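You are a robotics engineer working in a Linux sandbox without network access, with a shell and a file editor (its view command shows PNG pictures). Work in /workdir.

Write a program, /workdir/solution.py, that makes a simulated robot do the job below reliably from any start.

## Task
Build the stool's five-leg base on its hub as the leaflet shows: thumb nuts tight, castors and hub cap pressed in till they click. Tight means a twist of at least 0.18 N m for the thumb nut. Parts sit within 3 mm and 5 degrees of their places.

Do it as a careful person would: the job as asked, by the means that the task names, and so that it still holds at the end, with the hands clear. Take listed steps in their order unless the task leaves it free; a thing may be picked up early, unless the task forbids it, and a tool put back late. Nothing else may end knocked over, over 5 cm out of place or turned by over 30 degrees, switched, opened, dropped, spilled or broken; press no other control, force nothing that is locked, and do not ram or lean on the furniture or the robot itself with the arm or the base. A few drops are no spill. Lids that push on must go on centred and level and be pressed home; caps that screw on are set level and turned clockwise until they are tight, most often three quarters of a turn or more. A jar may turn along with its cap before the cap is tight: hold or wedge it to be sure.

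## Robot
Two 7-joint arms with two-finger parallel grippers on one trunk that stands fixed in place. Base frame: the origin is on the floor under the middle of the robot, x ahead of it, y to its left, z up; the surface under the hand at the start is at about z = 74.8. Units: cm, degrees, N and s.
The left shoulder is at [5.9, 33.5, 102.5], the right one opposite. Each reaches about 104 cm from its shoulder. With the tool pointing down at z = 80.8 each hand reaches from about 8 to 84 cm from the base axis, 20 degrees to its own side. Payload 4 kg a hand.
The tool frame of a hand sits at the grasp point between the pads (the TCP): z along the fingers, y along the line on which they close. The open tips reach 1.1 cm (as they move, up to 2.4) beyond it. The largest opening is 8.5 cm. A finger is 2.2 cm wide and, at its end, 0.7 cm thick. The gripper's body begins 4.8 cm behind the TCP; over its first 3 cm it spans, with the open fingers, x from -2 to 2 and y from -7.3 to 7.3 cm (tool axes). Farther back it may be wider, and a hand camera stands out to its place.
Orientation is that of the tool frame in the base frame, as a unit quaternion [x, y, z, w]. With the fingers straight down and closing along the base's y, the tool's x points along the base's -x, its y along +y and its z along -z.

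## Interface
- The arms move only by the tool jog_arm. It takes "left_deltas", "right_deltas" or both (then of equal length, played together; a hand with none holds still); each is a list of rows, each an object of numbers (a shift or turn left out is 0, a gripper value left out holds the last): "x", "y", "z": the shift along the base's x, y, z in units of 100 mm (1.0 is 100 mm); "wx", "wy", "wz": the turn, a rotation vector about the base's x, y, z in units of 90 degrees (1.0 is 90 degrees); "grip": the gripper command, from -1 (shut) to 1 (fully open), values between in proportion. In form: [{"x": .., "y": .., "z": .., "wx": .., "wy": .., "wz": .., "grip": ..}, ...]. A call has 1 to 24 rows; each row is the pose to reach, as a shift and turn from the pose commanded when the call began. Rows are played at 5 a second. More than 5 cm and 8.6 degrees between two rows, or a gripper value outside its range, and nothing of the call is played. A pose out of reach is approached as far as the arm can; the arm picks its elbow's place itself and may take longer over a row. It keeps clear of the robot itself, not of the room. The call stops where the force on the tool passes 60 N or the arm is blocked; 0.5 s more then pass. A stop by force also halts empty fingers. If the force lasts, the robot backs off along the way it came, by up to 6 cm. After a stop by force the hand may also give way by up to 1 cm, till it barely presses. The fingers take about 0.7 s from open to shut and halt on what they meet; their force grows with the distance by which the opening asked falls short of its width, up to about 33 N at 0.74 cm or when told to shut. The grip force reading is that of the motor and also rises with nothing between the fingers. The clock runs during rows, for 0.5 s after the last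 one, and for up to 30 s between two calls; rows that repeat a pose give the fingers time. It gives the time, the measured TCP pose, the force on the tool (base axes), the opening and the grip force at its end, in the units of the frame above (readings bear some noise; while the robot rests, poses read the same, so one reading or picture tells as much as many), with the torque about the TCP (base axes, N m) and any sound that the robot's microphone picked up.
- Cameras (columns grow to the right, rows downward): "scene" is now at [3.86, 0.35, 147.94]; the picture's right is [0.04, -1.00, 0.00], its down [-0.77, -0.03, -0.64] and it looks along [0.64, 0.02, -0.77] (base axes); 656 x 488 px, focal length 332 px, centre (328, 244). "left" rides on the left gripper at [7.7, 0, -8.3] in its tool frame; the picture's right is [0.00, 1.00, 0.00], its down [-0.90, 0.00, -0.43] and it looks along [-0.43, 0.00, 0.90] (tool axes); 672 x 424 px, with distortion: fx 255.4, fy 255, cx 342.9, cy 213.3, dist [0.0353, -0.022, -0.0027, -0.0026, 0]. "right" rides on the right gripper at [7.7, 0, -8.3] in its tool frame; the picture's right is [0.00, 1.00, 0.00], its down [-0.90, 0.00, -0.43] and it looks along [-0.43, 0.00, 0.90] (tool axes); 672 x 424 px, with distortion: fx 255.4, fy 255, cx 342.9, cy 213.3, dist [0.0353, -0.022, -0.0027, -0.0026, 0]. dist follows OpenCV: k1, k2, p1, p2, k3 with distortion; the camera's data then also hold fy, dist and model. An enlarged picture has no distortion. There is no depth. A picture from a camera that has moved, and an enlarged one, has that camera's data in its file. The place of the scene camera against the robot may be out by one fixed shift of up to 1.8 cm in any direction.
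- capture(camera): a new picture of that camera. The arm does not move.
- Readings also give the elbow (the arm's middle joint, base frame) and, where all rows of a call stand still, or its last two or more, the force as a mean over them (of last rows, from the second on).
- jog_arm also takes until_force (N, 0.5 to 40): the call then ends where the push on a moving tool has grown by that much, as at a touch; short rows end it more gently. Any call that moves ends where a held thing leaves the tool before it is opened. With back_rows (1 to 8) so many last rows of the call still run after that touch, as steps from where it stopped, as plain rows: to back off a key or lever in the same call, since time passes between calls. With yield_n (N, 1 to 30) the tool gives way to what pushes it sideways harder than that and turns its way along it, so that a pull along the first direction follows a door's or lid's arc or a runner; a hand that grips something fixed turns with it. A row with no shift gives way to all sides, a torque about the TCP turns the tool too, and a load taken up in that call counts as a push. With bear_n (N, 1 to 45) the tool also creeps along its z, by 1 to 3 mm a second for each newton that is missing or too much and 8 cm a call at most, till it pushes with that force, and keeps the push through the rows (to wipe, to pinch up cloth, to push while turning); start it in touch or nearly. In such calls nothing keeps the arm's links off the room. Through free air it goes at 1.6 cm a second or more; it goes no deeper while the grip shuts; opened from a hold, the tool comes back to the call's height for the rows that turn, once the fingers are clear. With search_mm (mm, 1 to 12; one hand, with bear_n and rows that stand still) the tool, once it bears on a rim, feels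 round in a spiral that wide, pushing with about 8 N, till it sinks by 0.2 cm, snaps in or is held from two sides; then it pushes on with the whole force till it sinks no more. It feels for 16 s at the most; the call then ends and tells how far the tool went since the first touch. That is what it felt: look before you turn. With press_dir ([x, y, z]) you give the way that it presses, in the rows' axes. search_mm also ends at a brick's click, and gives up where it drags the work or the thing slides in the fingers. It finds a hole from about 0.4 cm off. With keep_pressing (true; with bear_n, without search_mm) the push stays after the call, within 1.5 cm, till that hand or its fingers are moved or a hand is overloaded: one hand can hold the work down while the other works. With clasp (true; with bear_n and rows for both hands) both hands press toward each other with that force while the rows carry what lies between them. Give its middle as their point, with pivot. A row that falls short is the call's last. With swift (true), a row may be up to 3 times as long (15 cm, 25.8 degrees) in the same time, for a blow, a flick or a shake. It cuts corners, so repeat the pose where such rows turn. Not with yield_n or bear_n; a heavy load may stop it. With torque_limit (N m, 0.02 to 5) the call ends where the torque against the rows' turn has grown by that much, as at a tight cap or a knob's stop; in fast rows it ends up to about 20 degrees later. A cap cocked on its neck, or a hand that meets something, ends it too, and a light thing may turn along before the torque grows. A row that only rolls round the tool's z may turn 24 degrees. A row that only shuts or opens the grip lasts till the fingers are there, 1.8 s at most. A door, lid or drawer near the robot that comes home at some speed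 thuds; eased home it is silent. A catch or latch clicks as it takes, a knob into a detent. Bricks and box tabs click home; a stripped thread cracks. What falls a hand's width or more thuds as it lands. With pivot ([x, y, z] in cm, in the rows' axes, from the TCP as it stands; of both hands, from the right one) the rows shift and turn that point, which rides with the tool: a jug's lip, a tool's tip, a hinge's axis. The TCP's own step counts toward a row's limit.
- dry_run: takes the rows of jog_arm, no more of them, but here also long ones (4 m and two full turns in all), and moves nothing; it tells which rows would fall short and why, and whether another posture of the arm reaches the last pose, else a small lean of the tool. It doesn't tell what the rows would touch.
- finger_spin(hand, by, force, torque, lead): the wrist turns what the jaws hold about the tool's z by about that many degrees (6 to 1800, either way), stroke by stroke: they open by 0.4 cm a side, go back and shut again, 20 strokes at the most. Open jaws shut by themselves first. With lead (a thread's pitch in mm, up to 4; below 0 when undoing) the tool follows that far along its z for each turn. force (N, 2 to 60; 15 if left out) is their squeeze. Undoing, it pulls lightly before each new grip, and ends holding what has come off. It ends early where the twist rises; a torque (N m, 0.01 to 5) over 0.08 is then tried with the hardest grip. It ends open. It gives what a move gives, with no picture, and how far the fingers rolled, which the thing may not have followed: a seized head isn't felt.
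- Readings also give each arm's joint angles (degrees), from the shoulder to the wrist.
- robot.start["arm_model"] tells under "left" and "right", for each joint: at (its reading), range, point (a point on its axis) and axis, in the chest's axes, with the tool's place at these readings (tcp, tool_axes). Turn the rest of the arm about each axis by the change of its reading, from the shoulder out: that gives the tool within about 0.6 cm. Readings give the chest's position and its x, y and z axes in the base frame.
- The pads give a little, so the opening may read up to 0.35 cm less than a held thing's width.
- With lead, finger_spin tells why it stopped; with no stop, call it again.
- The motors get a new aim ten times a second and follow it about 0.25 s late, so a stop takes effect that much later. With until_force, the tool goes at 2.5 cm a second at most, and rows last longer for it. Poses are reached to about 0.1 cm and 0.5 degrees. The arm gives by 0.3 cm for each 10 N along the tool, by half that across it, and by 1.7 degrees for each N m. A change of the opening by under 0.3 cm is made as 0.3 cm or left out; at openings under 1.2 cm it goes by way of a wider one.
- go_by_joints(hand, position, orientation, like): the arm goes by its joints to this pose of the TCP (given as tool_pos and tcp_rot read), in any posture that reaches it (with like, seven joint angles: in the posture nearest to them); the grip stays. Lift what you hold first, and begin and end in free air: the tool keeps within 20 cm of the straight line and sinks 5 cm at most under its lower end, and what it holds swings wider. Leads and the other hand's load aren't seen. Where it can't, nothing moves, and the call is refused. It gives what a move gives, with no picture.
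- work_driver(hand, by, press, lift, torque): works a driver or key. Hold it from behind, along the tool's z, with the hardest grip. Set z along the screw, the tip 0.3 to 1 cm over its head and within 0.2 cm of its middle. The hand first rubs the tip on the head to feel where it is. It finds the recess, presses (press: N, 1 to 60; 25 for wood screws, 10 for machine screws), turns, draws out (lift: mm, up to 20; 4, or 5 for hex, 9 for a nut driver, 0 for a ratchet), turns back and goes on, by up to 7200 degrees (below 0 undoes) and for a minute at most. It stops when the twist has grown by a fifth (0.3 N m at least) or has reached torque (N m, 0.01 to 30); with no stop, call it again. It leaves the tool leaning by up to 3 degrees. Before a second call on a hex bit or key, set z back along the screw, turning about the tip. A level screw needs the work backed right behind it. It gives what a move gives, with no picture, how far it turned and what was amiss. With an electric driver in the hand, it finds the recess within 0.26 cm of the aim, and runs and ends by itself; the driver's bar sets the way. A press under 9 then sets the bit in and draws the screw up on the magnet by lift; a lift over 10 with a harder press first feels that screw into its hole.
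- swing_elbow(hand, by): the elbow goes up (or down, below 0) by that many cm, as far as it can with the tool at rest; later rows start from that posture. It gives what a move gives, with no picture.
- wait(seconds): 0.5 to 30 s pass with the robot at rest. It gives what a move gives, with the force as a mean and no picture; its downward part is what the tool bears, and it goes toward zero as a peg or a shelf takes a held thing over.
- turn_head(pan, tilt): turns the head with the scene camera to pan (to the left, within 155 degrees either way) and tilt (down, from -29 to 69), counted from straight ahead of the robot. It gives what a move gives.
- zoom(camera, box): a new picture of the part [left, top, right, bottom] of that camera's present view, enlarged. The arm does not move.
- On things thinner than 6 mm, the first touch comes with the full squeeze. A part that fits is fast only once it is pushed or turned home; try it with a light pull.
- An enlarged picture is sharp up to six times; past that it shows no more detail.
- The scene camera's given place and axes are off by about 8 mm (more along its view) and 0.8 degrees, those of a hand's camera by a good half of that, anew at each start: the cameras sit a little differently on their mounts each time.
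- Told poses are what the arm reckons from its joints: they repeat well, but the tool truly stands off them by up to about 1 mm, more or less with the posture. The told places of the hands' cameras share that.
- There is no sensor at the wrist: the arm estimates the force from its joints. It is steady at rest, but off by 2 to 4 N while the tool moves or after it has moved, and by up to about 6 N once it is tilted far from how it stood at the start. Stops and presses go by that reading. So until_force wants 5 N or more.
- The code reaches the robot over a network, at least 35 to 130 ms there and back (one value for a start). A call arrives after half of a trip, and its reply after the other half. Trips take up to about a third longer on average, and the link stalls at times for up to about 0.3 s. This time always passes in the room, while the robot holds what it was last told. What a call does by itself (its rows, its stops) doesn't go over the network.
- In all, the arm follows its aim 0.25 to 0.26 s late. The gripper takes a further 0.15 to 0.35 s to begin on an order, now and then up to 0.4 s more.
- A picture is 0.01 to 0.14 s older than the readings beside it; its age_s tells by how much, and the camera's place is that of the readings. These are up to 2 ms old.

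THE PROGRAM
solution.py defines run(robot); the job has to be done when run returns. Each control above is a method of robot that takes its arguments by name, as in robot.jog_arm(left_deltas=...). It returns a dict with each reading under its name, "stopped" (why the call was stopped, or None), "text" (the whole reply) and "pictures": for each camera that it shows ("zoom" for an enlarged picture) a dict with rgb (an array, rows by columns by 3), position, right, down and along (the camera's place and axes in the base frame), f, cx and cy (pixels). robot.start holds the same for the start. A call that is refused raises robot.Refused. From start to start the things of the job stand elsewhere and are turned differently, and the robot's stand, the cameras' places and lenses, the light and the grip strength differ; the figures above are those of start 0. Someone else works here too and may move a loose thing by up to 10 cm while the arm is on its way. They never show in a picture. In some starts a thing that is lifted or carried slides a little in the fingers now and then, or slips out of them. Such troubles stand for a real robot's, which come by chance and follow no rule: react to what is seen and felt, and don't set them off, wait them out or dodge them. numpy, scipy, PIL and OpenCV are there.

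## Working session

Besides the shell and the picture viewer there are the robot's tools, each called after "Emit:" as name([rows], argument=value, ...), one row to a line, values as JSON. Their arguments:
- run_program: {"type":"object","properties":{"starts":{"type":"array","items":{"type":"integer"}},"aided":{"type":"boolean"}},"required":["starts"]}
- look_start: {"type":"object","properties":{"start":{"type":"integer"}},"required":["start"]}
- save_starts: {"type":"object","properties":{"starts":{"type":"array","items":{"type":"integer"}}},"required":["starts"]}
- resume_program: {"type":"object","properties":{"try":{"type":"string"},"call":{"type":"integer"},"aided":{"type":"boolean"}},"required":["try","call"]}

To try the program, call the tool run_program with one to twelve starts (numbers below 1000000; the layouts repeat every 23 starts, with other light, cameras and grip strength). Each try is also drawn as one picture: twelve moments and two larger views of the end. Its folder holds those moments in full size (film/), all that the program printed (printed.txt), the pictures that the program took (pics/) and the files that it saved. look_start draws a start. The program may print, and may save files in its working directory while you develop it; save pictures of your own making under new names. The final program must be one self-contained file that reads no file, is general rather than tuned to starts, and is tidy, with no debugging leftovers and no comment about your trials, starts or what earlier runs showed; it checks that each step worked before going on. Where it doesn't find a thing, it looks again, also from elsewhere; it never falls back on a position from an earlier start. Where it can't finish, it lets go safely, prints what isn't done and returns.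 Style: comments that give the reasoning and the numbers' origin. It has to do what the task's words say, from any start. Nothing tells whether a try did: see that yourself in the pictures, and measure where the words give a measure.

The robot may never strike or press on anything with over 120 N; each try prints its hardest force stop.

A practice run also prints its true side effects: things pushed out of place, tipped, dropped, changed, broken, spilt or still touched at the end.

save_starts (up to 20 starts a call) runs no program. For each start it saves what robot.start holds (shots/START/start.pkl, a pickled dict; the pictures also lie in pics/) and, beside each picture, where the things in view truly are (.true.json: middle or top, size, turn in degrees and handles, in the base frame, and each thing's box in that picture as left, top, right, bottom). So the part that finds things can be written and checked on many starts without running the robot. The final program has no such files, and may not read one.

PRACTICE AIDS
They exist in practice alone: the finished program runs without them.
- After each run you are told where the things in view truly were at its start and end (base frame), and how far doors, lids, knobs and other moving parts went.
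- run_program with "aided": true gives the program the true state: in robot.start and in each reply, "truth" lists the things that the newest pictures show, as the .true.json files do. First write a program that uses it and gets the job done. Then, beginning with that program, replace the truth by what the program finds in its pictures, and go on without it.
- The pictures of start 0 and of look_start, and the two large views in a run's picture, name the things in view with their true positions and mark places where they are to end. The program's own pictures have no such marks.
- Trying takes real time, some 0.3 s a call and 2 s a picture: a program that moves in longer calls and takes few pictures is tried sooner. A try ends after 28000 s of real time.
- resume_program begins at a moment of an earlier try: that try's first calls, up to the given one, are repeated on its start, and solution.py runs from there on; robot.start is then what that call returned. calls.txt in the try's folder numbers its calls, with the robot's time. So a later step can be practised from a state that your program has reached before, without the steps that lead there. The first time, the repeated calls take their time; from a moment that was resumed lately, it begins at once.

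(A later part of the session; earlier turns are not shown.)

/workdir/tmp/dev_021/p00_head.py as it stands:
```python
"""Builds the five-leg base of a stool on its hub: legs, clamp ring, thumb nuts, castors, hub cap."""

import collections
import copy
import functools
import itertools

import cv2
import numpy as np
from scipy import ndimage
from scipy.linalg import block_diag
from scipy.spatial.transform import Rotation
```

```bash
cd /workdir; cat dev/p00_head.py dev/p10_geometry.py dev/p20_shapes.py
```

```text
"""Builds the five-leg base of a stool on its hub: legs, clamp ring, thumb nuts, castors, hub cap.

The cameras give no depth, so every thing is a small painted mesh that is fitted to the pictures. The head
finds what is on the table; the hand cameras, set right on the hub, then look at each part before it is
taken, while it hangs over its place, and after it has been let go. A planner chooses one move at a time
from what was last seen. A part that lies wrongly, that somebody has moved or that has slipped out of
the fingers is therefore no special case: it is stood up on the way, in the kit's rail or on the table.
"""

import collections
import contextlib
import copy
import functools
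import itertools

import cv2
import numpy as np
from scipy import ndimage
from scipy.linalg import block_diag
from scipy.spatial.transform import Rotation
# ----------------------------------------------------------------------------------------------
# Poses and meshes. Lengths are in cm and angles in degrees; a pose is a 4 x 4 matrix.
# ----------------------------------------------------------------------------------------------

EX, EY, EZ = np.eye(3)


def unit(v):
    return v / (np.linalg.norm(v, axis=-1, keepdims=True) + 1e-12)


def angle_between(a, b):
    return np.degrees(np.arccos(np.clip(np.sum(unit(a) * unit(b), -1), -1, 1)))


def heading(v):
    """The direction of a vector as seen from above, anticlockwise from x."""
    return np.degrees(np.arctan2(v[..., 1], v[..., 0]))


def wrapped(angle, period=360):
    return (angle + period / 2) % period - period / 2


def pose(position=(0, 0, 0), rotation=np.eye(3)):
    """One pose, or a stack of them from stacks of positions and rotation matrices."""
    position, rotation = np.asarray(position, float), np.asarray(rotation, float)
    T = np.zeros(np.broadcast_shapes(position.shape[:-1], rotation.shape[:-2]) + (4, 4))
    T[..., :3, :3], T[..., :3, 3], T[..., 3, 3] = rotation, position, 1
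    return T


def shift(x=0.0, y=0.0, z=0.0):
    return pose((x, y, z))


def turn(axis, degrees):
    """A turn about an axis through the origin, or a stack of them from an array of angles."""
    vectors = np.asarray(axis, float) * np.asarray(degrees, float)[..., None]
    matrices = Rotation.from_rotvec(vectors.reshape(-1, 3), degrees=True).as_matrix()
    return pose(rotation=matrices.reshape(vectors.shape + (3,)))


def nudge(step):
    """The pose of six numbers: a shift and a rotation vector."""
    step = np.asarray(step, float)
    return pose(step[..., :3], Rotation.from_rotvec(step[..., 3:], degrees=True).as_matrix())


def step_of(T):
    """The inverse of nudge."""
    return np.concatenate([T[..., :3, 3], Rotation.from_matrix(T[..., :3, :3]).as_rotvec(degrees=True)], -1)


def swing(a, b):
    """The shortest turn that takes direction a to direction b."""
    axis = np.cross(a, b)
    if np.linalg.norm(axis) < 1e-9:
        axis = np.cross(a, EX if abs(a[0]) < 0.9 else EY)
    return turn(unit(axis), angle_between(a, b))


def are_near(poses, T, length, degrees):
    """Whether a pose, or each of a stack, is within so many cm and degrees of T."""
    distance = np.linalg.norm(poses[..., :3, 3] - T[:3, 3], axis=-1)
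    trace = np.sum(poses[..., :3, :3] * T[:3, :3], (-1, -2))
    return (distance < length) & (trace > 1 + 2 * np.cos(np.radians(degrees)))


def inverse(T):
    return np.linalg.inv(T)


def carried(T, points):
    """Points (n x 3) moved by a pose, or by each of a stack of poses."""
    points = np.asarray(points, float)
    if points.ndim == 1:
        return T[..., :3, :3] @ points + T[..., :3, 3]
    return points @ np.swapaxes(T[..., :3, :3], -1, -2) + T[..., None, :3, 3]


# The paints that things have. The gripper and the room around the table may have any colour.
# A piece of a mesh is a pair: flat quads (n x 4 x 3), and their paints.
BLACK, DARK, GREY, STEEL, RED, BRASS, BLUE, WOOD, TABLE, PAPER, GRIPPER, ROOM = range(12)


def lathe(profile, paint, sides=40, arc=(0, 360), at=np.eye(4)):
    """A profile of (radius, height) points, running upward on the outside, swept round z."""
    angles = np.radians(np.linspace(*arc, sides + 1))
    r, z = np.array(profile, float).T
    v = np.stack([np.outer(r, np.cos(angles)), np.outer(r, np.sin(angles)), np.outer(z, np.ones(sides + 1))], -1)
    quads = np.stack([v[:-1, :-1], v[:-1, 1:], v[1:, 1:], v[1:, :-1]], 2).reshape(-1, 4, 3)
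    paints = np.repeat(np.broadcast_to(paint, len(r) - 1), sides)
    if arc[1] - arc[0] < 360 and profile[0] == profile[-1]:
        quads, paints = np.concatenate([quads, [v[:4, 0], v[3::-1, -1]]]), np.append(paints, paints[:2])
    return carried(at, quads), paints


def rod(radius, low, high, paint, sides=20, at=np.eye(4)):
    return lathe([(0, low), (radius, low), (radius, high), (0, high)], paint, sides, at=at)


def prism(outline, low, high, paint, at=np.eye(4)):
    """An anticlockwise outline, each point of it visible from its middle, drawn out along z."""
    a = np.array(outline, float)
    b, middle = np.roll(a, -1, 0), np.broadcast_to(a.mean(0), a.shape)
    a0, b0, m0, a1, b1, m1 = (np.column_stack([p, np.full(len(a), z)]) for z in (low, high) for p in (a, b, middle))
    quads = np.concatenate([np.stack(q, 1) for q in ((a0, b0, b1, a1), (m1, m1, a1, b1), (m0, m0, b0, a0))])
    return carried(at, quads), np.full(len(quads), paint)


def block(x, y, z, paint, at=np.eye(4)):
    """A box, given by its ranges along the three axes."""
    (x0, x1), (y0, y1) = sorted(x), sorted(y)
    return prism([(x0, y0), (x1, y0), (x1, y1), (x0, y1)], *sorted(z), paint, at)


class Shape:
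    """A painted mesh, with points along those of its edges that can show in a picture."""

    def __init__(self, pieces, spacing=0.3):
        self.quads = np.concatenate([quads for quads, _ in pieces])
        self.paints = np.concatenate([paints for _, paints in pieces])
        q = self.quads
        self.normals = unit(np.cross(q[:, 2] - q[:, 0], q[:, 3] - q[:, 1]))
        self.corners, index = np.unique(q.reshape(-1, 3).round(4) + 0.0, axis=0, return_inverse=True)
        self.middle = (self.corners.min(0) + self.corners.max(0)) / 2
        self.radius = np.linalg.norm(self.corners - self.middle, axis=1).max()
        # Two faces meet where they run through the same pair of corners in opposite ways.
        owner = {(a, b): (face, k) for face, quad in enumerate(index.reshape(-1, 4).tolist())
                 for k, (a, b) in enumerate(zip(quad, quad[1:] + quad[:1])) if a != b}
        edges = np.array([(face, k, owner[b, a][0]) for (a, b), (face, k) in owner.items()
                          if (b, a) in owner and face < owner[b, a][0]])
        one, k, other = edges.T
        bend = angle_between(self.normals[one], self.normals[other])
        keep = (bend > 1) | (self.paints[one] != self.paints[other])
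        one, k, other, bend = one[keep], k[keep], other[keep], bend[keep]
        start, end = q[one, k], q[one, (k + 1) % 4]
        count = np.maximum(1, np.linalg.norm(end - start, axis=1) // spacing).astype(int)
        which = np.repeat(np.arange(len(one)), count)
        share = np.concatenate([(np.arange(n) + 0.5) / n for n in count])[:, None]
        self.edge_points = start[which] + share * (end - start)[which]
        self.edge_spans = ((end - start) / count[:, None])[which]
        self.edge_faces = np.column_stack([one, other])[which]
        # Inside the outline an edge shows where the paint changes, and at a sharp bend in bare metal.
        paints = self.paints[self.edge_faces]
        self.edge_shows = (paints[:, 0] != paints[:, 1]) | ((paints[:, 0] == STEEL) & (bend[which] > 60))

    def cast(self, eye, rays):
        """For rays from the eye (in the shape's frame): how many ray lengths to the first face, and that face."""
        q = self.quads - eye
        plane = np.sum(q[:, 0] * self.normals, 1)
        front = np.flatnonzero(plane < 0)
        depth, face = np.full(len(rays), np.inf), np.full(len(rays), -1)
        # A ray meets a face if it lies inside the four planes through the eye and the face's sides.
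        walls = unit(np.cross(q[front], np.roll(q[front], -1, 1))).transpose(1, 2, 0).astype(np.float32)
        ways = unit(rays).astype(np.float32)
        inside = ways @ walls[0] <= 1e-6
        for wall in walls[1:]:
            inside &= ways @ wall <= 1e-6
        ray, hit = np.divmod(np.flatnonzero(inside), max(1, len(front)))
        hit = front[hit]
        far = plane[hit] / np.minimum(np.sum(rays[ray] * self.normals[hit], 1), -1e-9)
        order = np.argsort(-far)
        depth[ray[order]], face[ray[order]] = far[order], hit[order]
        return depth, face

    def outline(self, eye, count):
        """About so many of the edge points that the eye sees.

        Gives the points, a way outward at each, the length of edge that each stands for, and the paints
        on the inner and outer side. The outer paint is -1 where the shape ends.
        """
        sight = self.edge_points - eye
        facing = -np.einsum("nij,nj->ni", self.normals[self.edge_faces], unit(sight))
        rim = (facing[:, 0] > 0) != (facing[:, 1] > 0)
        shown = np.flatnonzero(rim | (self.edge_shows & (facing.min(1) > 0.12)))
        index = shown[np.linspace(0, len(shown) - 1, min(count, len(shown))).astype(int)]
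        sight = sight[index]
        # The first face lies to the left of the edge's way, so this points away from the face that is seen.
        near = (facing[index, 0] <= 0).astype(int)
        across = np.cross(unit(sight), self.edge_spans[index]) * (1 - 2 * near)[:, None]
        outward, length = unit(across), np.linalg.norm(across, axis=1) * len(shown) / len(index)
        # A ray just outside the edge tells whether the shape hides it, and what of the shape lies behind it.
        depth, face = self.cast(eye, sight + 0.03 * outward)
        seen = depth > 1 - 0.15 / np.linalg.norm(sight, axis=1)
        inner, outer = self.paints[self.edge_faces[index, near]], np.where(face < 0, -1, self.paints[face])
        return self.edge_points[index][seen], outward[seen], length[seen], inner[seen], outer[seen]


# ----------------------------------------------------------------------------------------------
# The things of the job. Their sizes were measured in enlarged pictures of the hand cameras.
# ----------------------------------------------------------------------------------------------

FIFTHS = turn(EZ, 72.0 * np.arange(5))
HUB_HEIGHT = 3.6  # of the hub's disc over the table
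STUD_CIRCLE, STUD_TOP, TUBE_TOP = 5.2, 3.7, 3.95  # a radius, and two heights over the disc
LEG_LENGTH, LEG_HEIGHT = 12.8, 2.4  # from hole to hole, and upright
RING_PLATE = 0.4  # its thickness
STEM_OFFSET, STEM_COLLAR, STEM_LENGTH = 1.7, 2.85, 1.92  # a castor's collar lies so far beside and under its axle
STEM_MIDDLE = np.array([-STEM_OFFSET, 0, -STEM_COLLAR - STEM_LENGTH / 2])
CAP_PLUG = 0.87  # how deep the cap goes into the hub's tube
RAIL_TOP = 3.26  # of the kit's rail over the table
RAIL_HOLES = pose([(7.5 * k, 0, RAIL_TOP) for k in range(-2, 3)])


def stand_pieces():
    """The hub on its jig. The origin is on top of the disc, and x points to a stud."""
    floor = 1.2 - HUB_HEIGHT
    corner = [(15.78 + 3 * np.cos(a), 3 * np.sin(a), 0) for a in np.radians([-36, -18, 0, 18, 36])]
    hub = [(0, -0.4), (7.05, -0.4), (7.05, 0), (2.36, 0), (2.36, TUBE_TOP), (1.93, TUBE_TOP), (1.93, 0), (0, 0)]
    pieces = [lathe(hub, STEEL), prism(carried(FIFTHS, corner).reshape(-1, 3)[:, :2], -HUB_HEIGHT, floor, WOOD)]
    for at in FIFTHS:
        pieces += [rod(0.29, 0, STUD_TOP, STEEL, 10, at @ shift(STUD_CIRCLE)),
                   block((14.9, 16.33), (-1.67, 1.67), (floor, 0), WOOD, at)]
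        for side in (1, -1):
            pieces += [block((4.6, 6.58), (1.69 * side, 1.9 * side), (0, 0.97), STEEL, at),
                       block((14.9, 16.33), (1.4 * side, 1.73 * side), (0, 0.9), WOOD, at)]
    return pieces


def kit_pieces():
    """The kit's board, with a rail that has holes for castors, two bars for the ring, and pins for nuts."""
    pieces = [block((-17.8, 18.2), (-20, 3.3), (0, 0.8), WOOD),
              block((-16.3, 16.7), (-1.5, 1.5), (0.8, RAIL_TOP), WOOD)]
    pieces += [rod(0.6, 1, RAIL_TOP + 0.01, BLACK, 14, shift(*hole[:2, 3])) for hole in RAIL_HOLES]
    pieces += [block((x - 0.5, x + 0.5), (-19, -7), (0.8, 1.6), WOOD) for x in (-13.8, -5.8)]
    pins = [(1.6, -9), (7.7, -9), (13.9, -9), (1.6, -16), (7.7, -16)]
    return pieces + [rod(0.25, 0.8, 1.4, WOOD, 6, shift(x, y)) for x, y in pins]


def leaflet_pieces():
    """A card that leans back. Its face is cut into strips, so that the height map follows its slope."""
    side = [(z, 0) for z in np.linspace(0, 30.4, 17)] + [(30.4, 0.3), (0, 0.3)]
    at = shift(z=0.15) @ turn(EY, 30) @ pose(rotation=np.array([EZ, EX, EY]).T)
    return [prism(side, -21.2, 21.2, PAPER, at)]


def leg_pieces():
    """The origin is at the bottom of the small hole, x points to the tip, and the ribs are up."""
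    end = [(1.6 * np.cos(a), 1.6 * np.sin(a)) for a in np.radians(np.linspace(90, 270, 13))]
    pockets = [[(1.62, 1.2), (1.62, -1.29), (2.96, -1.24)], [(1.88, 1.28), (3.27, -1.22), (4.58, 1.17)],
               [(3.57, -1.21), (6.18, -1.09), (4.92, 1.16)], [(5.25, 1.14), (6.55, -1.15), (7.8, 1.02)],
               [(6.95, -1.06), (9.38, -0.95), (8.2, 1.1)], [(8.63, 0.99), (9.85, -1.05), (11.0, 0.88)],
               [(10.32, -0.9), (11.38, -0.86), (11.38, 0.87)]]
    top = LEG_HEIGHT - 0.1, LEG_HEIGHT + 0.01
    return [prism(end + [(1.6, -1.6), (11.8, -1.14), (11.8, 1.14), (1.6, 1.6)], 0, LEG_HEIGHT, DARK),
            rod(1.35, 0, LEG_HEIGHT, DARK, 24, shift(LEG_LENGTH)),
            rod(0.345, -0.01, top[1], BLACK, 12), rod(0.575, *top, BLACK, 12, shift(LEG_LENGTH)),
            *(prism(pocket, *top, BLACK) for pocket in pockets)]


def ring_pieces():
    """The origin is under the middle, and x points to a hole. Open sheets leave the holes free."""
    t = RING_PLATE
    pieces = [lathe([(5.65, 0), (6.8, 0), (6.8, t), (5.65, t)], STEEL, 60),
              lathe([(4.75, t), (2.86, t), (2.86, 1.2), (2.45, 1.2), (2.45, 0), (4.75, 0)], STEEL, 40)]
    for at in FIFTHS:
        pieces += [lathe([(0.95, t), (0.36, t), (0.36, 0), (0.95, 0)], STEEL, 16, at=at @ shift(STUD_CIRCLE)),
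                   lathe([(5.7, t), (4.7, t)], STEEL, 6, (6, 66), at),
                   lathe([(4.7, 0), (5.7, 0)], STEEL, 6, (6, 66), at)]
    return pieces


def nut_pieces():
    """The origin is under the brass sleeve. The ten shallow lobes of the knob are replaced by their mean radius."""
    profile = [(0, 0), (0.68, 0), (0.68, 1.19), (1.325, 1.19), (1.325, 2.4), (0, 2.4)]
    return [lathe(profile, [BRASS, BRASS, RED, RED, RED], 44)]


def castor_pieces():
    """The origin is in the middle of the twin wheel, y along its axle; the stem points down, at x < 0."""
    axle = turn(EX, -90)
    half = [(1.77, 0.46), (2.0, 0.46), (2.0, 1.9), (1.92, 2.08), (1.74, 2.16), (1.475, 2.16), (0, 2.2)]
    paints = [GREY] * 5 + [DARK]
    tip = -STEM_COLLAR - STEM_LENGTH
    stem = [(0, tip), (0.445, tip), (0.545, tip + 0.12), (0.545, -STEM_COLLAR), (0.83, -STEM_COLLAR),
            (0.83, -2.56), (0.83, 0.04), (0, 0.04)]
    hood = [(2.05, -2.07), (2.3, -2.07), (2.3, 2.07), (2.05, 2.07), (2.05, -2.07)]
    return [lathe([(r, -y) for r, y in half[::-1]] + half, paints[::-1] + [DARK] + paints, 28, at=axle),
            lathe(hood, DARK, 14, (5.7, 174.3), axle),
            lathe(stem, [STEEL] * 5 + [DARK] * 2, 16, at=shift(-STEM_OFFSET))]


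def cap_pieces():
    """The origin is under the plug."""
    profile = [(0, 0), (1.85, 0), (1.85, CAP_PLUG), (2.35, CAP_PLUG), (2.35, 1.65), (2.15, 1.8), (0, 1.8)]
    return [lathe(profile, BLUE, 32)]


def finger_joint(opening):
    """A finger swings on a link of 5.715 cm: where that link ends (y, z in the tool frame), and its angle."""
    angle = np.arcsin(opening / 11.43 - 0.094)
    return np.array([1.27 + 5.715 * np.sin(angle), 5.715 * np.cos(angle) - 7.72]), angle


def fingertip(opening):
    """How far the fingers reach beyond the TCP: as the task says, 1.1 cm when open and 2.4 when shut."""
    return finger_joint(opening)[0][1] + 4.45


def finger_pieces(opening):
    """Both fingers with their links, drawn in the plane in which they swing."""
    joint, angle = finger_joint(opening)
    pad, tip = opening / 2, fingertip(opening)
    outer = joint + (1.79, -0.65)
    knuckle = np.array([3.06, -8.37]) + 3.17 * np.array([np.sin(angle + 0.99), np.cos(angle + 0.99)])

    def link(a, b, half):
        along = unit(b - a) * half
        across = np.array([-along[1], along[0]])
        return [a - along - across, b + along - across, b + along + across, a - along + across]

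    plates = [([(pad, tip - 3.75), (pad + 0.75, tip - 3.75), (pad + 0.75, tip), (pad, tip)], 1.1),
              ([joint + (-0.6, -0.5), outer + (0.5, -0.5), outer + (0.5, 0.5), (pad + 1.5, tip - 2.3),
                (pad + 0.75, tip - 1.7), (pad + 0.2, tip - 3.75)], 1.35),
              (link(np.array([1.27, -7.72]), joint, 0.55), 1.95),
              (link(knuckle, outer, 0.55), 1.35), (link(np.array([3.06, -8.37]), knuckle, 0.6), 1.35)]
    plane = pose(rotation=np.array([EY, EZ, EX]).T)
    return [prism(outline, -half, half, GRIPPER, turn(EZ, side) @ plane)
            for outline, half in plates for side in (0, 180)]


def body_pieces():
    """The gripper's body, the hand camera on its bracket, and the wrist."""
    return [block((-2, 2), (-3.8, 3.8), (-9, -6.2), GRIPPER), rod(3.9, -14.5, -8, GRIPPER, 12),
            block((3, 9.6), (-2.4, 2.4), (-12.5, -8.6), GRIPPER), rod(4.6, -33, -14.5, GRIPPER, 12),
            block((3, 8.5), (-4.8, 4.8), (-19, -14), GRIPPER)]


@functools.lru_cache(None)
def gripper_shape(opening):
    return Shape(finger_pieces(opening) + body_pieces())
```

```bash
cd /workdir; cat dev/p30_vision.py
```

```text
# ----------------------------------------------------------------------------------------------
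# Pictures. They are always read at points in space, so that lenses and zooms don't matter elsewhere.
# ----------------------------------------------------------------------------------------------

# Every picture is scaled so that the table and the wood have these colours.
STANDARD = {TABLE: (94, 114, 100), WOOD: (136, 119, 90)}
# The colours of the paints, measured in pictures scaled that way, as means and spreads of three logarithms:
# brightness, red over green, and blue over green.
# Steel has a second colour for where it mirrors the wall, and black for holes in the wood.
COLOURS = [(BLACK, (3.1, 0, 0), (0.4, 0.1, 0.1)), (BLACK, (3.8, 0.13, -0.27), (0.25, 0.1, 0.15)),
           (DARK, (3.85, -0.01, -0.03), (0.4, 0.07, 0.07)), (GREY, (4.6, -0.01, 0), (0.3, 0.035, 0.05)),
           (STEEL, (4.9, -0.01, -0.01), (0.35, 0.035, 0.05)), (STEEL, (4.8, 0.04, -0.1), (0.25, 0.03, 0.05)),
           (RED, (4.3, 0.85, -0.1), (0.35, 0.22, 0.12)), (BRASS, (4.1, 0.28, -0.7), (0.5, 0.15, 0.27)),
           (BLUE, (4.4, -0.4, 0.42), (0.35, 0.12, 0.12)), (WOOD, (4.72, 0.115, -0.25), (0.3, 0.035, 0.055)),
           (TABLE, (4.6, -0.165, -0.115), (0.3, 0.04, 0.035)), (PAPER, (5.1, 0.01, -0.03), (0.2, 0.03, 0.04))]
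LEVELS = 64  # per channel in the table of colours; their steps grow with the brightness, up to 400


def colour_features(rgb):
    logs = np.log(rgb + 10)  # the 10 keeps the grain of dark places from counting as colour
    return np.stack([logs.mean(-1), logs[..., 0] - logs[..., 1], logs[..., 2] - logs[..., 1]], -1)


@functools.lru_cache(None)
def paint_table():
    """For every colour, the logarithm of how well each paint explains it: 0 at best, and -3 at worst."""
    levels = ((np.arange(LEVELS) + 0.5) / LEVELS) ** 2 * 400
    features = colour_features(np.stack(np.meshgrid(levels, levels, levels, indexing="ij"), -1).reshape(-1, 3))
    density = np.zeros((len(features), ROOM + 1))
    for paint, mean, spread in COLOURS:
        # Long tails, since shadows and reflections throw colours far off.
        density[:, paint] += (1 + np.sum(((features - mean) / spread) ** 2, 1) / 6) ** -4.5 / np.prod(spread)
    table = np.log(0.05 + 0.95 * density / density.max(1, keepdims=True))
    table[:, GRIPPER:] = 0
    return table.astype(np.float32)


def likeness(colours):
    """The rows of the paint table for these colours."""
    level = np.minimum(np.sqrt(colours / 400) * LEVELS, LEVELS - 1).astype(np.int32)
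    return paint_table()[level @ np.array([LEVELS ** 2, LEVELS, 1], np.int32)]


class Camera:
    def __init__(self, name):
        self.name = name
        self.mount = np.eye(4)  # where the camera truly is, seen from its told place


class Picture:
    """A whole picture of one camera, with the enlarged parts that were taken from the same place."""

    def __init__(self, camera, shot, offset=(0, 0, 0), gripper=None):
        axes = Rotation.from_matrix(np.column_stack([shot["right"], shot["down"], shot["along"]])).as_matrix()
        self.camera, self.told, self.gripper = camera, pose(shot["position"] + np.array(offset), axes), gripper
        self.balance = np.ones(3, np.float32)
        self.tiles = [(shot, cv2.GaussianBlur(shot["rgb"].astype(np.float32), (0, 0), 0.7))]

    @property
    def frame(self):
        return self.told @ self.camera.mount

    @property
    def eye(self):
        return self.frame[:3, 3]

    def add(self, shot):
        """An enlarged part has its own exposure: match it to the whole picture."""
        image = cv2.GaussianBlur(shot["rgb"].astype(np.float32), (0, 0), 0.9)
        v, u = np.mgrid[10:image.shape[0] - 10:8, 10:image.shape[1] - 10:8]
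        rays = np.stack([u - shot["cx"], v - shot["cy"], np.full(u.shape, shot["f"])], -1)
        whole = self.read(0, self.slopes(carried(self.frame, rays)).reshape(-1, 2))[0].mean(0)
        self.tiles.append((shot, image * whole / image[v, u].mean((0, 1))))

    def sees_from_above(self, points):
        """Whether the lines of sight fall by 20 degrees or more. Flatter ones show things against the room."""
        return angle_between(self.eye - points, EZ) < 70

    def cropped(self):
        """Only the enlarged parts."""
        part = copy.copy(self)
        part.tiles = self.tiles[1:]
        return part

    def slopes(self, points):
        """The ways to these points, as x and y over z in the camera's frame."""
        frame = self.frame
        local = (points - frame[:3, 3]) @ frame[:3, :3]
        # The lens formula folds back beyond a slope of about 2, which is outside every picture.
        return np.clip(local[..., :2] / np.maximum(local[..., 2:], 1e-3), -1.8, 1.8)

    def pixels(self, slopes, tile=0):
        shot = self.tiles[tile][0]
        x, y = slopes[..., 0], slopes[..., 1]
        if shot.get("dist") is not None:
            k1, k2, p1, p2, k3 = shot["dist"]
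            r = x * x + y * y
            radial = 1 + r * (k1 + r * (k2 + r * k3))
            x, y = (x * radial + 2 * p1 * x * y + p2 * (r + 2 * x * x),
                    y * radial + 2 * p2 * x * y + p1 * (r + 2 * y * y))
        return np.stack([shot["f"] * x + shot["cx"], shot.get("fy", shot["f"]) * y + shot["cy"]], -1)

    def read(self, tile, slopes):
        """The colours of one tile along these slopes, and which of them lie inside it."""
        image = self.tiles[tile][1]
        uv = self.pixels(slopes, tile) - 0.5
        inside = np.all((uv > 1) & (uv < np.array(image.shape[1::-1]) - 2), 1)
        grid = np.resize(uv.astype(np.float32), (len(uv) // 1000 + 1, 1000, 2))  # remap takes no very long rows
        return cv2.remap(image, grid, None, cv2.INTER_LINEAR).reshape(-1, 3)[:len(uv)], inside

    def colours(self, points):
        """The colours toward points of space, and the focal length that they were seen with (0: not seen)."""
        slopes = self.slopes(points).reshape(-1, 2)
        colours, focal = np.zeros((len(slopes), 3), np.float32), np.zeros(len(slopes))
        for tile in sorted(range(len(self.tiles)), key=lambda k: -self.tiles[k][0]["f"]):
            unread = np.flatnonzero(focal == 0)
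            if len(unread):
                values, inside = self.read(tile, slopes[unread])
                colours[unread[inside]], focal[unread[inside]] = values[inside], self.tiles[tile][0]["f"]
        return (colours * self.balance).reshape(points.shape), focal.reshape(points.shape[:-1])

    def set_balance(self, scene):
        """Takes out exposure and colour cast, by the places that should show the table or the wood."""
        x, y = np.meshgrid(np.linspace(-1.2, 1.2, 60), np.linspace(-0.8, 0.8, 40))
        points = carried(self.frame, np.column_stack([x.ravel(), y.ravel(), np.ones(x.size)]))
        colours, focal = self.colours(points)
        paint = np.where(focal > 0, scene.sight(self, points)[1], ROOM)
        table, wood = colours[paint == TABLE], colours[paint == WOOD]
        if len(table):
            # Unknown things may cover much of the table, but it is the greenest thing of any size.
            red = colour_features(table)[:, 1]
            table = table[np.abs(red - np.percentile(red, 20)) < 0.06]
        ratios = np.concatenate([STANDARD[TABLE] / (table + 1), STANDARD[WOOD] / (wood + 1)])
        if len(ratios) > 10:
            level = np.exp(np.log(ratios).mean(1, keepdims=True))
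            self.balance = (self.balance * np.median(level) * np.median(ratios / level, 0)).astype(np.float32)


# ----------------------------------------------------------------------------------------------
# Fitting a shape's edges to pictures
# ----------------------------------------------------------------------------------------------

Edges = collections.namedtuple("Edges", "points outward length pixel miss fitting")


def match_edges(scene, picture, thing, T, reach, count=300):
    """Looks for the edges of a thing, supposed at T, up to reach cm from where they should show.

    For points on the edges it gives the way outward, the length that they stand for, the size of a
    pixel there, how far outward the picture has the edge, and how well that fits the paints (0 to 1).
    """
    eye = picture.eye
    points, outward, length, inner, outer = thing.kind.shape.outline(carried(inverse(T), eye), count)
    points, outward = carried(T, points), outward @ T[:3, :3].T
    distance, focal = np.linalg.norm(points - eye, axis=1), picture.colours(points)[1]
    depth, behind = scene.sight(picture, points + 0.12 * outward, thing)
    outer = np.where(outer < 0, behind, outer)
    # Edges are of no use if they are hidden, or lie before the gripper or before their own paint.
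    keep = (focal > 0) & (depth > 1 - 0.4 / distance) & (outer != GRIPPER) & ((inner != outer) | (inner == STEEL))
    points, outward, inner, outer = points[keep], outward[keep], inner[keep], outer[keep]
    pixel = distance[keep] / focal[keep]
    # The picture is read along a line across each edge: ten steps each way, and three more for the filters.
    step = np.maximum(reach / 10, 0.8 * pixel)[:, None]
    offsets = np.arange(-13, 14) * step
    line = points[:, None] + offsets[..., None] * outward[:, None]
    aside = (np.cross(unit(points - eye), outward) * step)[:, None]
    colours, focal = picture.colours(np.stack([line - aside, line + aside]))
    colours, rows = colours.mean(0), np.arange(len(points))
    # An edge is a peak of the change of colour; it counts the more, the better the paints on its sides fit.
    change = np.linalg.norm(colours[:, 4:-2] - colours[:, 2:-4], axis=2) / (colours.mean((1, 2))[:, None] + 25)
    like = likeness(colours)
    side = ndimage.uniform_filter1d(like[rows, :, inner] - like[rows, :, outer], 3, axis=1)
    fitting = np.where((inner == STEEL)[:, None], 0.6, 0.08) + np.clip(side[:, 1:-5] - side[:, 5:-1], 0, 1)
    fitting = np.minimum(fitting, 1) * np.minimum(change / 0.12, 1) * (focal > 0).all((0, 2))[:, None]
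    peak = change == ndimage.maximum_filter1d(change, 3, axis=1)
    peak[:, [0, -1]] = False
    near = np.exp(-0.5 * (offsets[:, 3:-3] / np.maximum(0.6 * reach, 2 * pixel)[:, None]) ** 2)
    k = np.argmax(peak * fitting * near * change ** 0.5, 1).clip(1, 19)
    # A parabola through the peak and its neighbours places the edge between the steps.
    a, b, c = change[rows, k - 1], change[rows, k], change[rows, k + 1]
    miss = offsets[rows, k + 3] + step[:, 0] * np.clip(0.5 * (a - c) / np.minimum(a - 2 * b + c, -1e-6), -1, 1)
    return Edges(points, outward, length[keep], pixel, miss, (peak * fitting)[rows, k])


def leeway(shifts, turns, shift_axes=np.eye(4), turn_axes=np.eye(4)):
    """How far a pose may be off, along and about the axes of some frames: one way of being off per column."""
    return block_diag(shift_axes[:3, :3] * shifts, turn_axes[:3, :3] * turns)


def fit(scene, pictures, thing, T, spread, reaches, mount_spread=leeway(0, 0), count=300):
    """The pose near T at which the thing's edges best lie on those in the pictures.

    The spreads are leeways: of the thing about its middle, and of the mount of the pictures' camera,
    which is corrected along with it. There is one round for each reach: the first is about as wide as
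    the pose may be off, and the last ones are narrow, so that nearby edges of other things drop out.
    """
    camera, spread, total = pictures[0].camera, block_diag(spread, mount_spread), np.zeros(12)
    for reach in reaches:
        centre = carried(T, thing.kind.shape.middle)
        matches = [match_edges(scene, picture, thing, T, reach, count) for picture in pictures]
        rows = np.vstack([np.hstack([m.outward, np.radians(np.cross(m.points - centre, m.outward)),
                                     -m.outward @ picture.frame[:3, :3],
                                     np.radians(np.cross(m.outward, m.points - picture.eye) @ picture.frame[:3, :3])])
                          for picture, m in zip(pictures, matches)]) @ spread
        edges = Edges(*map(np.concatenate, zip(*matches)))
        scale, weight = np.maximum(reach / 4, 0.7 * edges.pixel), edges.fitting * edges.length ** 0.5
        # The errors of neighbouring points are alike, so a picture counts as only 25 of them.
        weight *= 25 * len(pictures) / (weight.sum() + 5) / scale ** 2
        step = np.zeros(12)
        # Least squares, repeated with less and less weight on edges that disagree with the rest.
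        for widen in (3, 2, 1, 1):
            trusted = rows.T * weight / (1 + ((edges.miss - rows @ step) / (widen * scale)) ** 2) ** 2
            step = np.linalg.solve(trusted @ rows + np.eye(12), trusted @ edges.miss - total)
        total += step
        T = pose(centre) @ nudge((spread @ step)[:6]) @ pose(-centre) @ T
        camera.mount = camera.mount @ nudge((spread @ step)[6:])
    return T


def edge_evidence(scene, picture, thing, T):
    """The length of the thing's edges that the picture shows where they should be, and of all in view."""
    edges = match_edges(scene, picture, thing, T, 0.15, 400)
    # The meshes are good to about 0.04 cm, and an edge is found to about 0.7 pixels.
    close = np.exp(-0.5 * (edges.miss / (0.04 + 0.7 * edges.pixel)) ** 2)
    return np.sum(edges.length * edges.fitting * close), edges.length.sum() + 0.5


def edge_share(scene, picture, thing, T):
    return np.divide(*edge_evidence(scene, picture, thing, T))
```

```bash
cd /workdir; sed -n 1,240p dev/p40_scene.py
```

```text
# ----------------------------------------------------------------------------------------------
# The scene: what is known to be on the table, and finding what isn't yet
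# ----------------------------------------------------------------------------------------------

SIDE = 29  # a template is this many cells wide
ROLLS = np.arange(0.0, 360, 10)  # templates are tried at these turns about the line of sight
SURE = 0.55  # a share of a thing's edges; a wrong pose can find up to about half of them in a picture
SHOWN = 0.35  # less will do to confirm a pose that is expected, since a quarter of any edges are found by chance


def frame_along(way):
    """A pose whose z points this way."""
    return swing(EZ, way)


def square(cells, size):
    """A square grid of points in the plane z = 0, with x growing along each row."""
    steps = (np.arange(cells) - (cells - 1) / 2) * size
    x, y = np.meshgrid(steps, steps)
    return np.stack([x, y, 0 * x], -1)


class Kind:
    """A sort of thing: its shape, how many there are, and which of its axes is up when it lies flat."""

    def __init__(self, name, pieces, count, rests, round_=False, spacing=0.3):
        self.name, self.shape, self.count, self.round = name, Shape(pieces, spacing), count, round_
        self.rests = np.array(rests, float)
        self.paints = np.unique(self.shape.paints)
        self.cell = 2 * self.shape.radius / (SIDE - 1)

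    def templates(self):
        """Frames that look at the shape from all round, and where each of them sees each paint."""
        if self.round:
            frames = turn(EY, np.arange(0.0, 181, 10))
        else:
            # A spiral spreads 160 ways evenly, about 16 degrees apart.
            k = np.arange(160) + 0.5
            frames = turn(EZ, 137.508 * k) @ turn(EY, np.degrees(np.arccos(1 - k / 80)))
        grid, far, seen = square(SIDE, self.cell).reshape(-1, 3), 40 * self.shape.radius, []
        for frame in frames[:, :3, :3]:
            face = self.shape.cast(self.shape.middle - far * frame[:, 2], (grid + far * EZ) @ frame.T)[1]
            seen.append((face >= 0) & (self.shape.paints[face] == self.paints[:, None]))
        return frames, np.array(seen, np.float32).reshape(len(frames), -1)

    def tilt(self, T):
        """How far a pose is from lying flat."""
        return np.min([angle_between(T[..., 2, :3], rest) for rest in self.rests], 0)

    def levelled(self, T):
        """The nearest pose that lies flat."""
        rest = self.rests[np.argmax(self.rests @ T[2, :3])]
        centre = pose(carried(T, self.shape.middle))
        return centre @ swing(T[:3, :3] @ rest, EZ) @ inverse(centre) @ T


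STAND = Kind("hub", stand_pieces(), 1, [EZ], spacing=0.5)
KIT = Kind("kit", kit_pieces(), 1, [EZ], spacing=0.7)
LEAFLET = Kind("leaflet", leaflet_pieces(), 1, [EZ], spacing=1)
LEG = Kind("leg", leg_pieces(), 5, [EZ, -EZ, EY, -EY])
RING = Kind("clamp ring", ring_pieces(), 1, [EZ, -EZ], round_=True)
NUT = Kind("thumb nut", nut_pieces(), 5, [EZ, -EZ], round_=True)
# A castor lies on a wheel's face, leans by its weight in a hole (2.5 degrees), or rests on its hood and its stem.
ON_ITS_HOOD = np.array([-0.735, 0, 0.678])
CASTOR = Kind("castor", castor_pieces(), 5, [EY, -EY, (-0.044, 0, 0.999), ON_ITS_HOOD])
CAP = Kind("hub cap", cap_pieces(), 1, [EZ, -EZ], round_=True)
FIXTURES = STAND, KIT, LEAFLET
PARTS = LEG, RING, NUT, CASTOR, CAP  # in the leaflet's order


class Thing:
    def __init__(self, kind, T):
        self.kind, self.pose = kind, T
        self.fixed = kind in FIXTURES  # also true of a part once it is in its seat
        self.score = self.colour = self.edges = 0.0  # how well it explains the picture that it was found in
        self.trust = 0.0  # in its pose: the share of its edges that a hand's camera found, or half that of the head's
        self.seen_in = None  # the last picture that showed it there
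        self.known = False  # whether its pose was found from several sides

    @property
    def likely(self):
        """Whether it explains the picture at all. Its colour counts up to 3, and its edges up to 1."""
        return self.score > 0 and self.colour > 0.2 and self.colour / 3 + self.edges > 0.6

    @property
    def centre(self):
        return carried(self.pose, self.kind.shape.middle)


class Heights:
    """A map of the top of everything. What lies under an overhang counts as filled."""

    CELL, CELLS = 0.2, 750  # enough for the table, however it is turned

    def __init__(self, scene, things):
        self.scene, self.things, self.table_height = scene, things, scene.table_height
        self.corner = scene.table.mean(0) - self.CELL * self.CELLS / 2
        self.top = np.full((self.CELLS, self.CELLS), scene.table_height, np.float32)
        # The wall is right behind the table.
        axes = turn(EZ, scene.facing)[:2, :2]
        wall = np.array([(0, -300), (300, -300), (300, 300), (0, 300)]) + ((scene.table @ axes[:, 0]).max(), 0)
        cv2.fillConvexPoly(self.top, self.cell(wall @ axes.T).astype(np.int32), 200)
        quads = np.concatenate([carried(t.pose, t.kind.shape.quads[t.kind.shape.normals @ t.pose[2, :3] > 0.01])
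                                for t in things] + [np.zeros((0, 4, 3))])
        # The upward faces are painted from the lowest to the highest, and then the rail's holes are sunk.
        heights, corners = quads[..., 2].max(1), np.round(16 * self.cell(quads)).astype(np.int32)
        for k in np.argsort(heights):
            cv2.fillConvexPoly(self.top, corners[k], float(heights[k]), shift=4)
        for kit in (thing for thing in things if thing.kind is KIT):
            for hole in (kit.pose @ RAIL_HOLES)[:, :3, 3]:
                cv2.circle(self.top, np.round(self.cell(hole)).astype(int).tolist(), 3, hole[2] - STEM_LENGTH, -1)
        self.grown = {0: self.top}

    def loose(self):
        """The same map without the fixed things."""
        return Heights(self.scene, [thing for thing in self.things if not thing.fixed])

    def cell(self, points):
        return (points[..., :2] - self.corner) / self.CELL

    def rise(self, points, margin=0):
        """How far the points lie under the map, with everything grown sideways by the margin (or shrunk)."""
        if margin not in self.grown:
            size = 2 * round(abs(margin) / self.CELL) + 1
            disc = cv2.getStructuringElement(cv2.MORPH_ELLIPSE, (size, size))
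            self.grown[margin] = (cv2.dilate if margin > 0 else cv2.erode)(self.top, disc)
        x, y = np.moveaxis((self.cell(points) + 0.5).astype(int), -1, 0)
        return self.grown[margin][y.clip(0, self.CELLS - 1), x.clip(0, self.CELLS - 1)] - points[..., 2]


class Scene:
    def __init__(self, bearing):
        self.bearing = bearing  # the heading from the robot to the work
        # The task's figure for the height, and the area in reach, serve till the table has been seen.
        self.table_height = 74.5
        self.table = np.array([(30, -55), (85, -55), (85, 55), (30, 55)]) @ turn(EZ, bearing)[:2, :2].T
        self.things = []
        self.ground = Heights(self, [])  # what loose things can lie on

    @property
    def facing(self):
        """The heading from the table's front edge to its back."""
        return self.bearing + wrapped(heading(self.table[1] - self.table[0]) - self.bearing, 90)

    @property
    def middle(self):
        return np.array([*self.table.mean(0), self.table_height])

    @property
    def stand(self):
        return self.all(STAND)[0]

    @property
    def hub(self):
        """The middle of the hub's disc."""
        return self.stand.pose[:3, 3]

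    def all(self, kind):
        return [thing for thing in self.things if thing.kind is kind]

    def loose(self, kind=None):
        return [thing for thing in self.things if not thing.fixed and kind in (None, thing.kind)]

    def within_table(self, points):
        """How far points lie inside the table's edge."""
        along = unit(np.roll(self.table, -1, 0) - self.table)
        inward = np.column_stack([-along[:, 1], along[:, 0]])
        return np.min(points[..., :2] @ inward.T - np.sum(self.table * inward, 1), -1)

    def sight(self, picture, points, without=None):
        """What should show toward these points: its distance, as a share of theirs, and its paint."""
        eye = picture.eye
        rays = points - eye
        depth = (self.table_height - eye[2]) / np.minimum(rays[:, 2], -1e-6)
        paint = np.where(self.within_table(eye + depth[:, None] * rays) > 0.3, TABLE, ROOM)
        ways = unit(rays)
        bodies = [(thing.kind.shape, thing.pose) for thing in self.things if thing is not without]
        for shape, T in bodies + ([picture.gripper] if picture.gripper else []):
            to_middle = carried(T, shape.middle) - eye
            tangent = to_middle @ to_middle - shape.radius ** 2
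            near = np.flatnonzero(ways @ to_middle > (np.sqrt(tangent) if tangent > 0 else -np.inf))
            if len(near):
                far, face = shape.cast(carried(inverse(T), eye), rays[near] @ T[:3, :3])
                first = far < depth[near]
                depth[near[first]], paint[near[first]] = far[first], shape.paints[face[first]]
        return depth, paint

    def gains(self, picture, grid):
        """Toward a grid of points: how much better each paint explains the colour than the known things do."""
        colours, focal = picture.colours(grid)
        depth, paint = (a.reshape(focal.shape) for a in self.sight(picture, grid.reshape(-1, 3)))
        like = likeness(colours)
        # A paint that should show in the next cell will do too, as nothing is known quite exactly.
        expected = ndimage.maximum_filter(paint[..., None] == np.arange(ROOM + 1), (3, 3, 1))
        gain = like - np.where(expected, like, -9).max(-1, keepdims=True)
        gain[(focal == 0) | expected[..., PAPER:].any(-1)] = 0
        return gain, depth

    def find_table(self, picture):
        """The table's edge is the smallest rectangle round the largest patch of its colour."""
        grid = carried(turn(EZ, self.bearing), square(400, 0.5) + (60, 0, self.table_height))
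        colours, focal = picture.colours(grid)
        green = ndimage.binary_opening((likeness(colours)[..., TABLE] > -0.3) & (focal > 0), iterations=2)
        patches, count = ndimage.label(green)
        sizes = np.bincount(patches.ravel(), minlength=count + 2)[1:]
        large = np.isin(patches, 1 + np.flatnonzero(sizes > 0.1 * sizes.max()))
        if large.any():
            self.table = cv2.boxPoints(cv2.minAreaRect(grid[large][:, :2].astype(np.float32))).astype(float)

    def guesses(self, picture, kind, seed):
        """Poses near the seed that this kind's templates suggest, the best first, and their gains."""
        frames, templates = kind.templates
        # First the templates are shifted widely by every other cell, and then cell by cell round the best place.
        for stride, span in ((2, 6), (1, 2)):
            # The grid is square to the line of sight, but laid level, which takes the perspective out of flat things.
            view = pose(seed) @ frame_along(unit(seed - picture.eye))
            size = 2 * int(0.71 * SIDE + 1.42 * stride * span) + 1  # wide enough to be turned by 45 degrees
            grid = carried(view, square(size, kind.cell))
            grid -= (grid[..., 2:] - seed[2]) * view[:3, 2] / view[2, 2]
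            gain = np.ascontiguousarray(self.gains(picture, grid)[0][..., kind.paints])
            side, scores = SIDE + 2 * stride * span, []
            for roll in turn(EZ, ROLLS)[:, :2, :2]:
                warp = np.column_stack([roll, (size - 1) / 2 - roll.sum(1) * (side - 1) / 2])
                rolled = cv2.warpAffine(gain, warp, (side, side), flags=cv2.INTER_LINEAR | cv2.WARP_INVERSE_MAP)
                windows = np.lib.stride_tricks.sliding_window_view(np.atleast_3d(rolled), (SIDE, SIDE), (0, 1))
                scores.append(windows[::stride, ::stride].reshape(-1, templates.shape[1]) @ templates.T)
            scores = np.array(scores) * kind.cell ** 2
            scores, place = scores.max(1), scores.argmax(1)
            rolls, shifts = (view @ turn(EZ, ROLLS))[:, None], square(2 * span + 1, stride * kind.cell)
            middles = (rolls[..., :3, :3] @ shifts.reshape(-1, 3, 1)[place])[..., 0]
            middles += seed - middles[..., 2:] * view[:3, 2] / view[2, 2]
            poses = rolls @ inverse(frames)
            poses[..., :3, 3] = middles - poses[..., :3, :3] @ kind.shape.middle
            if kind in FIXTURES:
                # Fixtures stand upright and face the worker's side of the table.
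                askew = np.abs(wrapped(heading(poses[..., :3, 0]) - self.facing))
```

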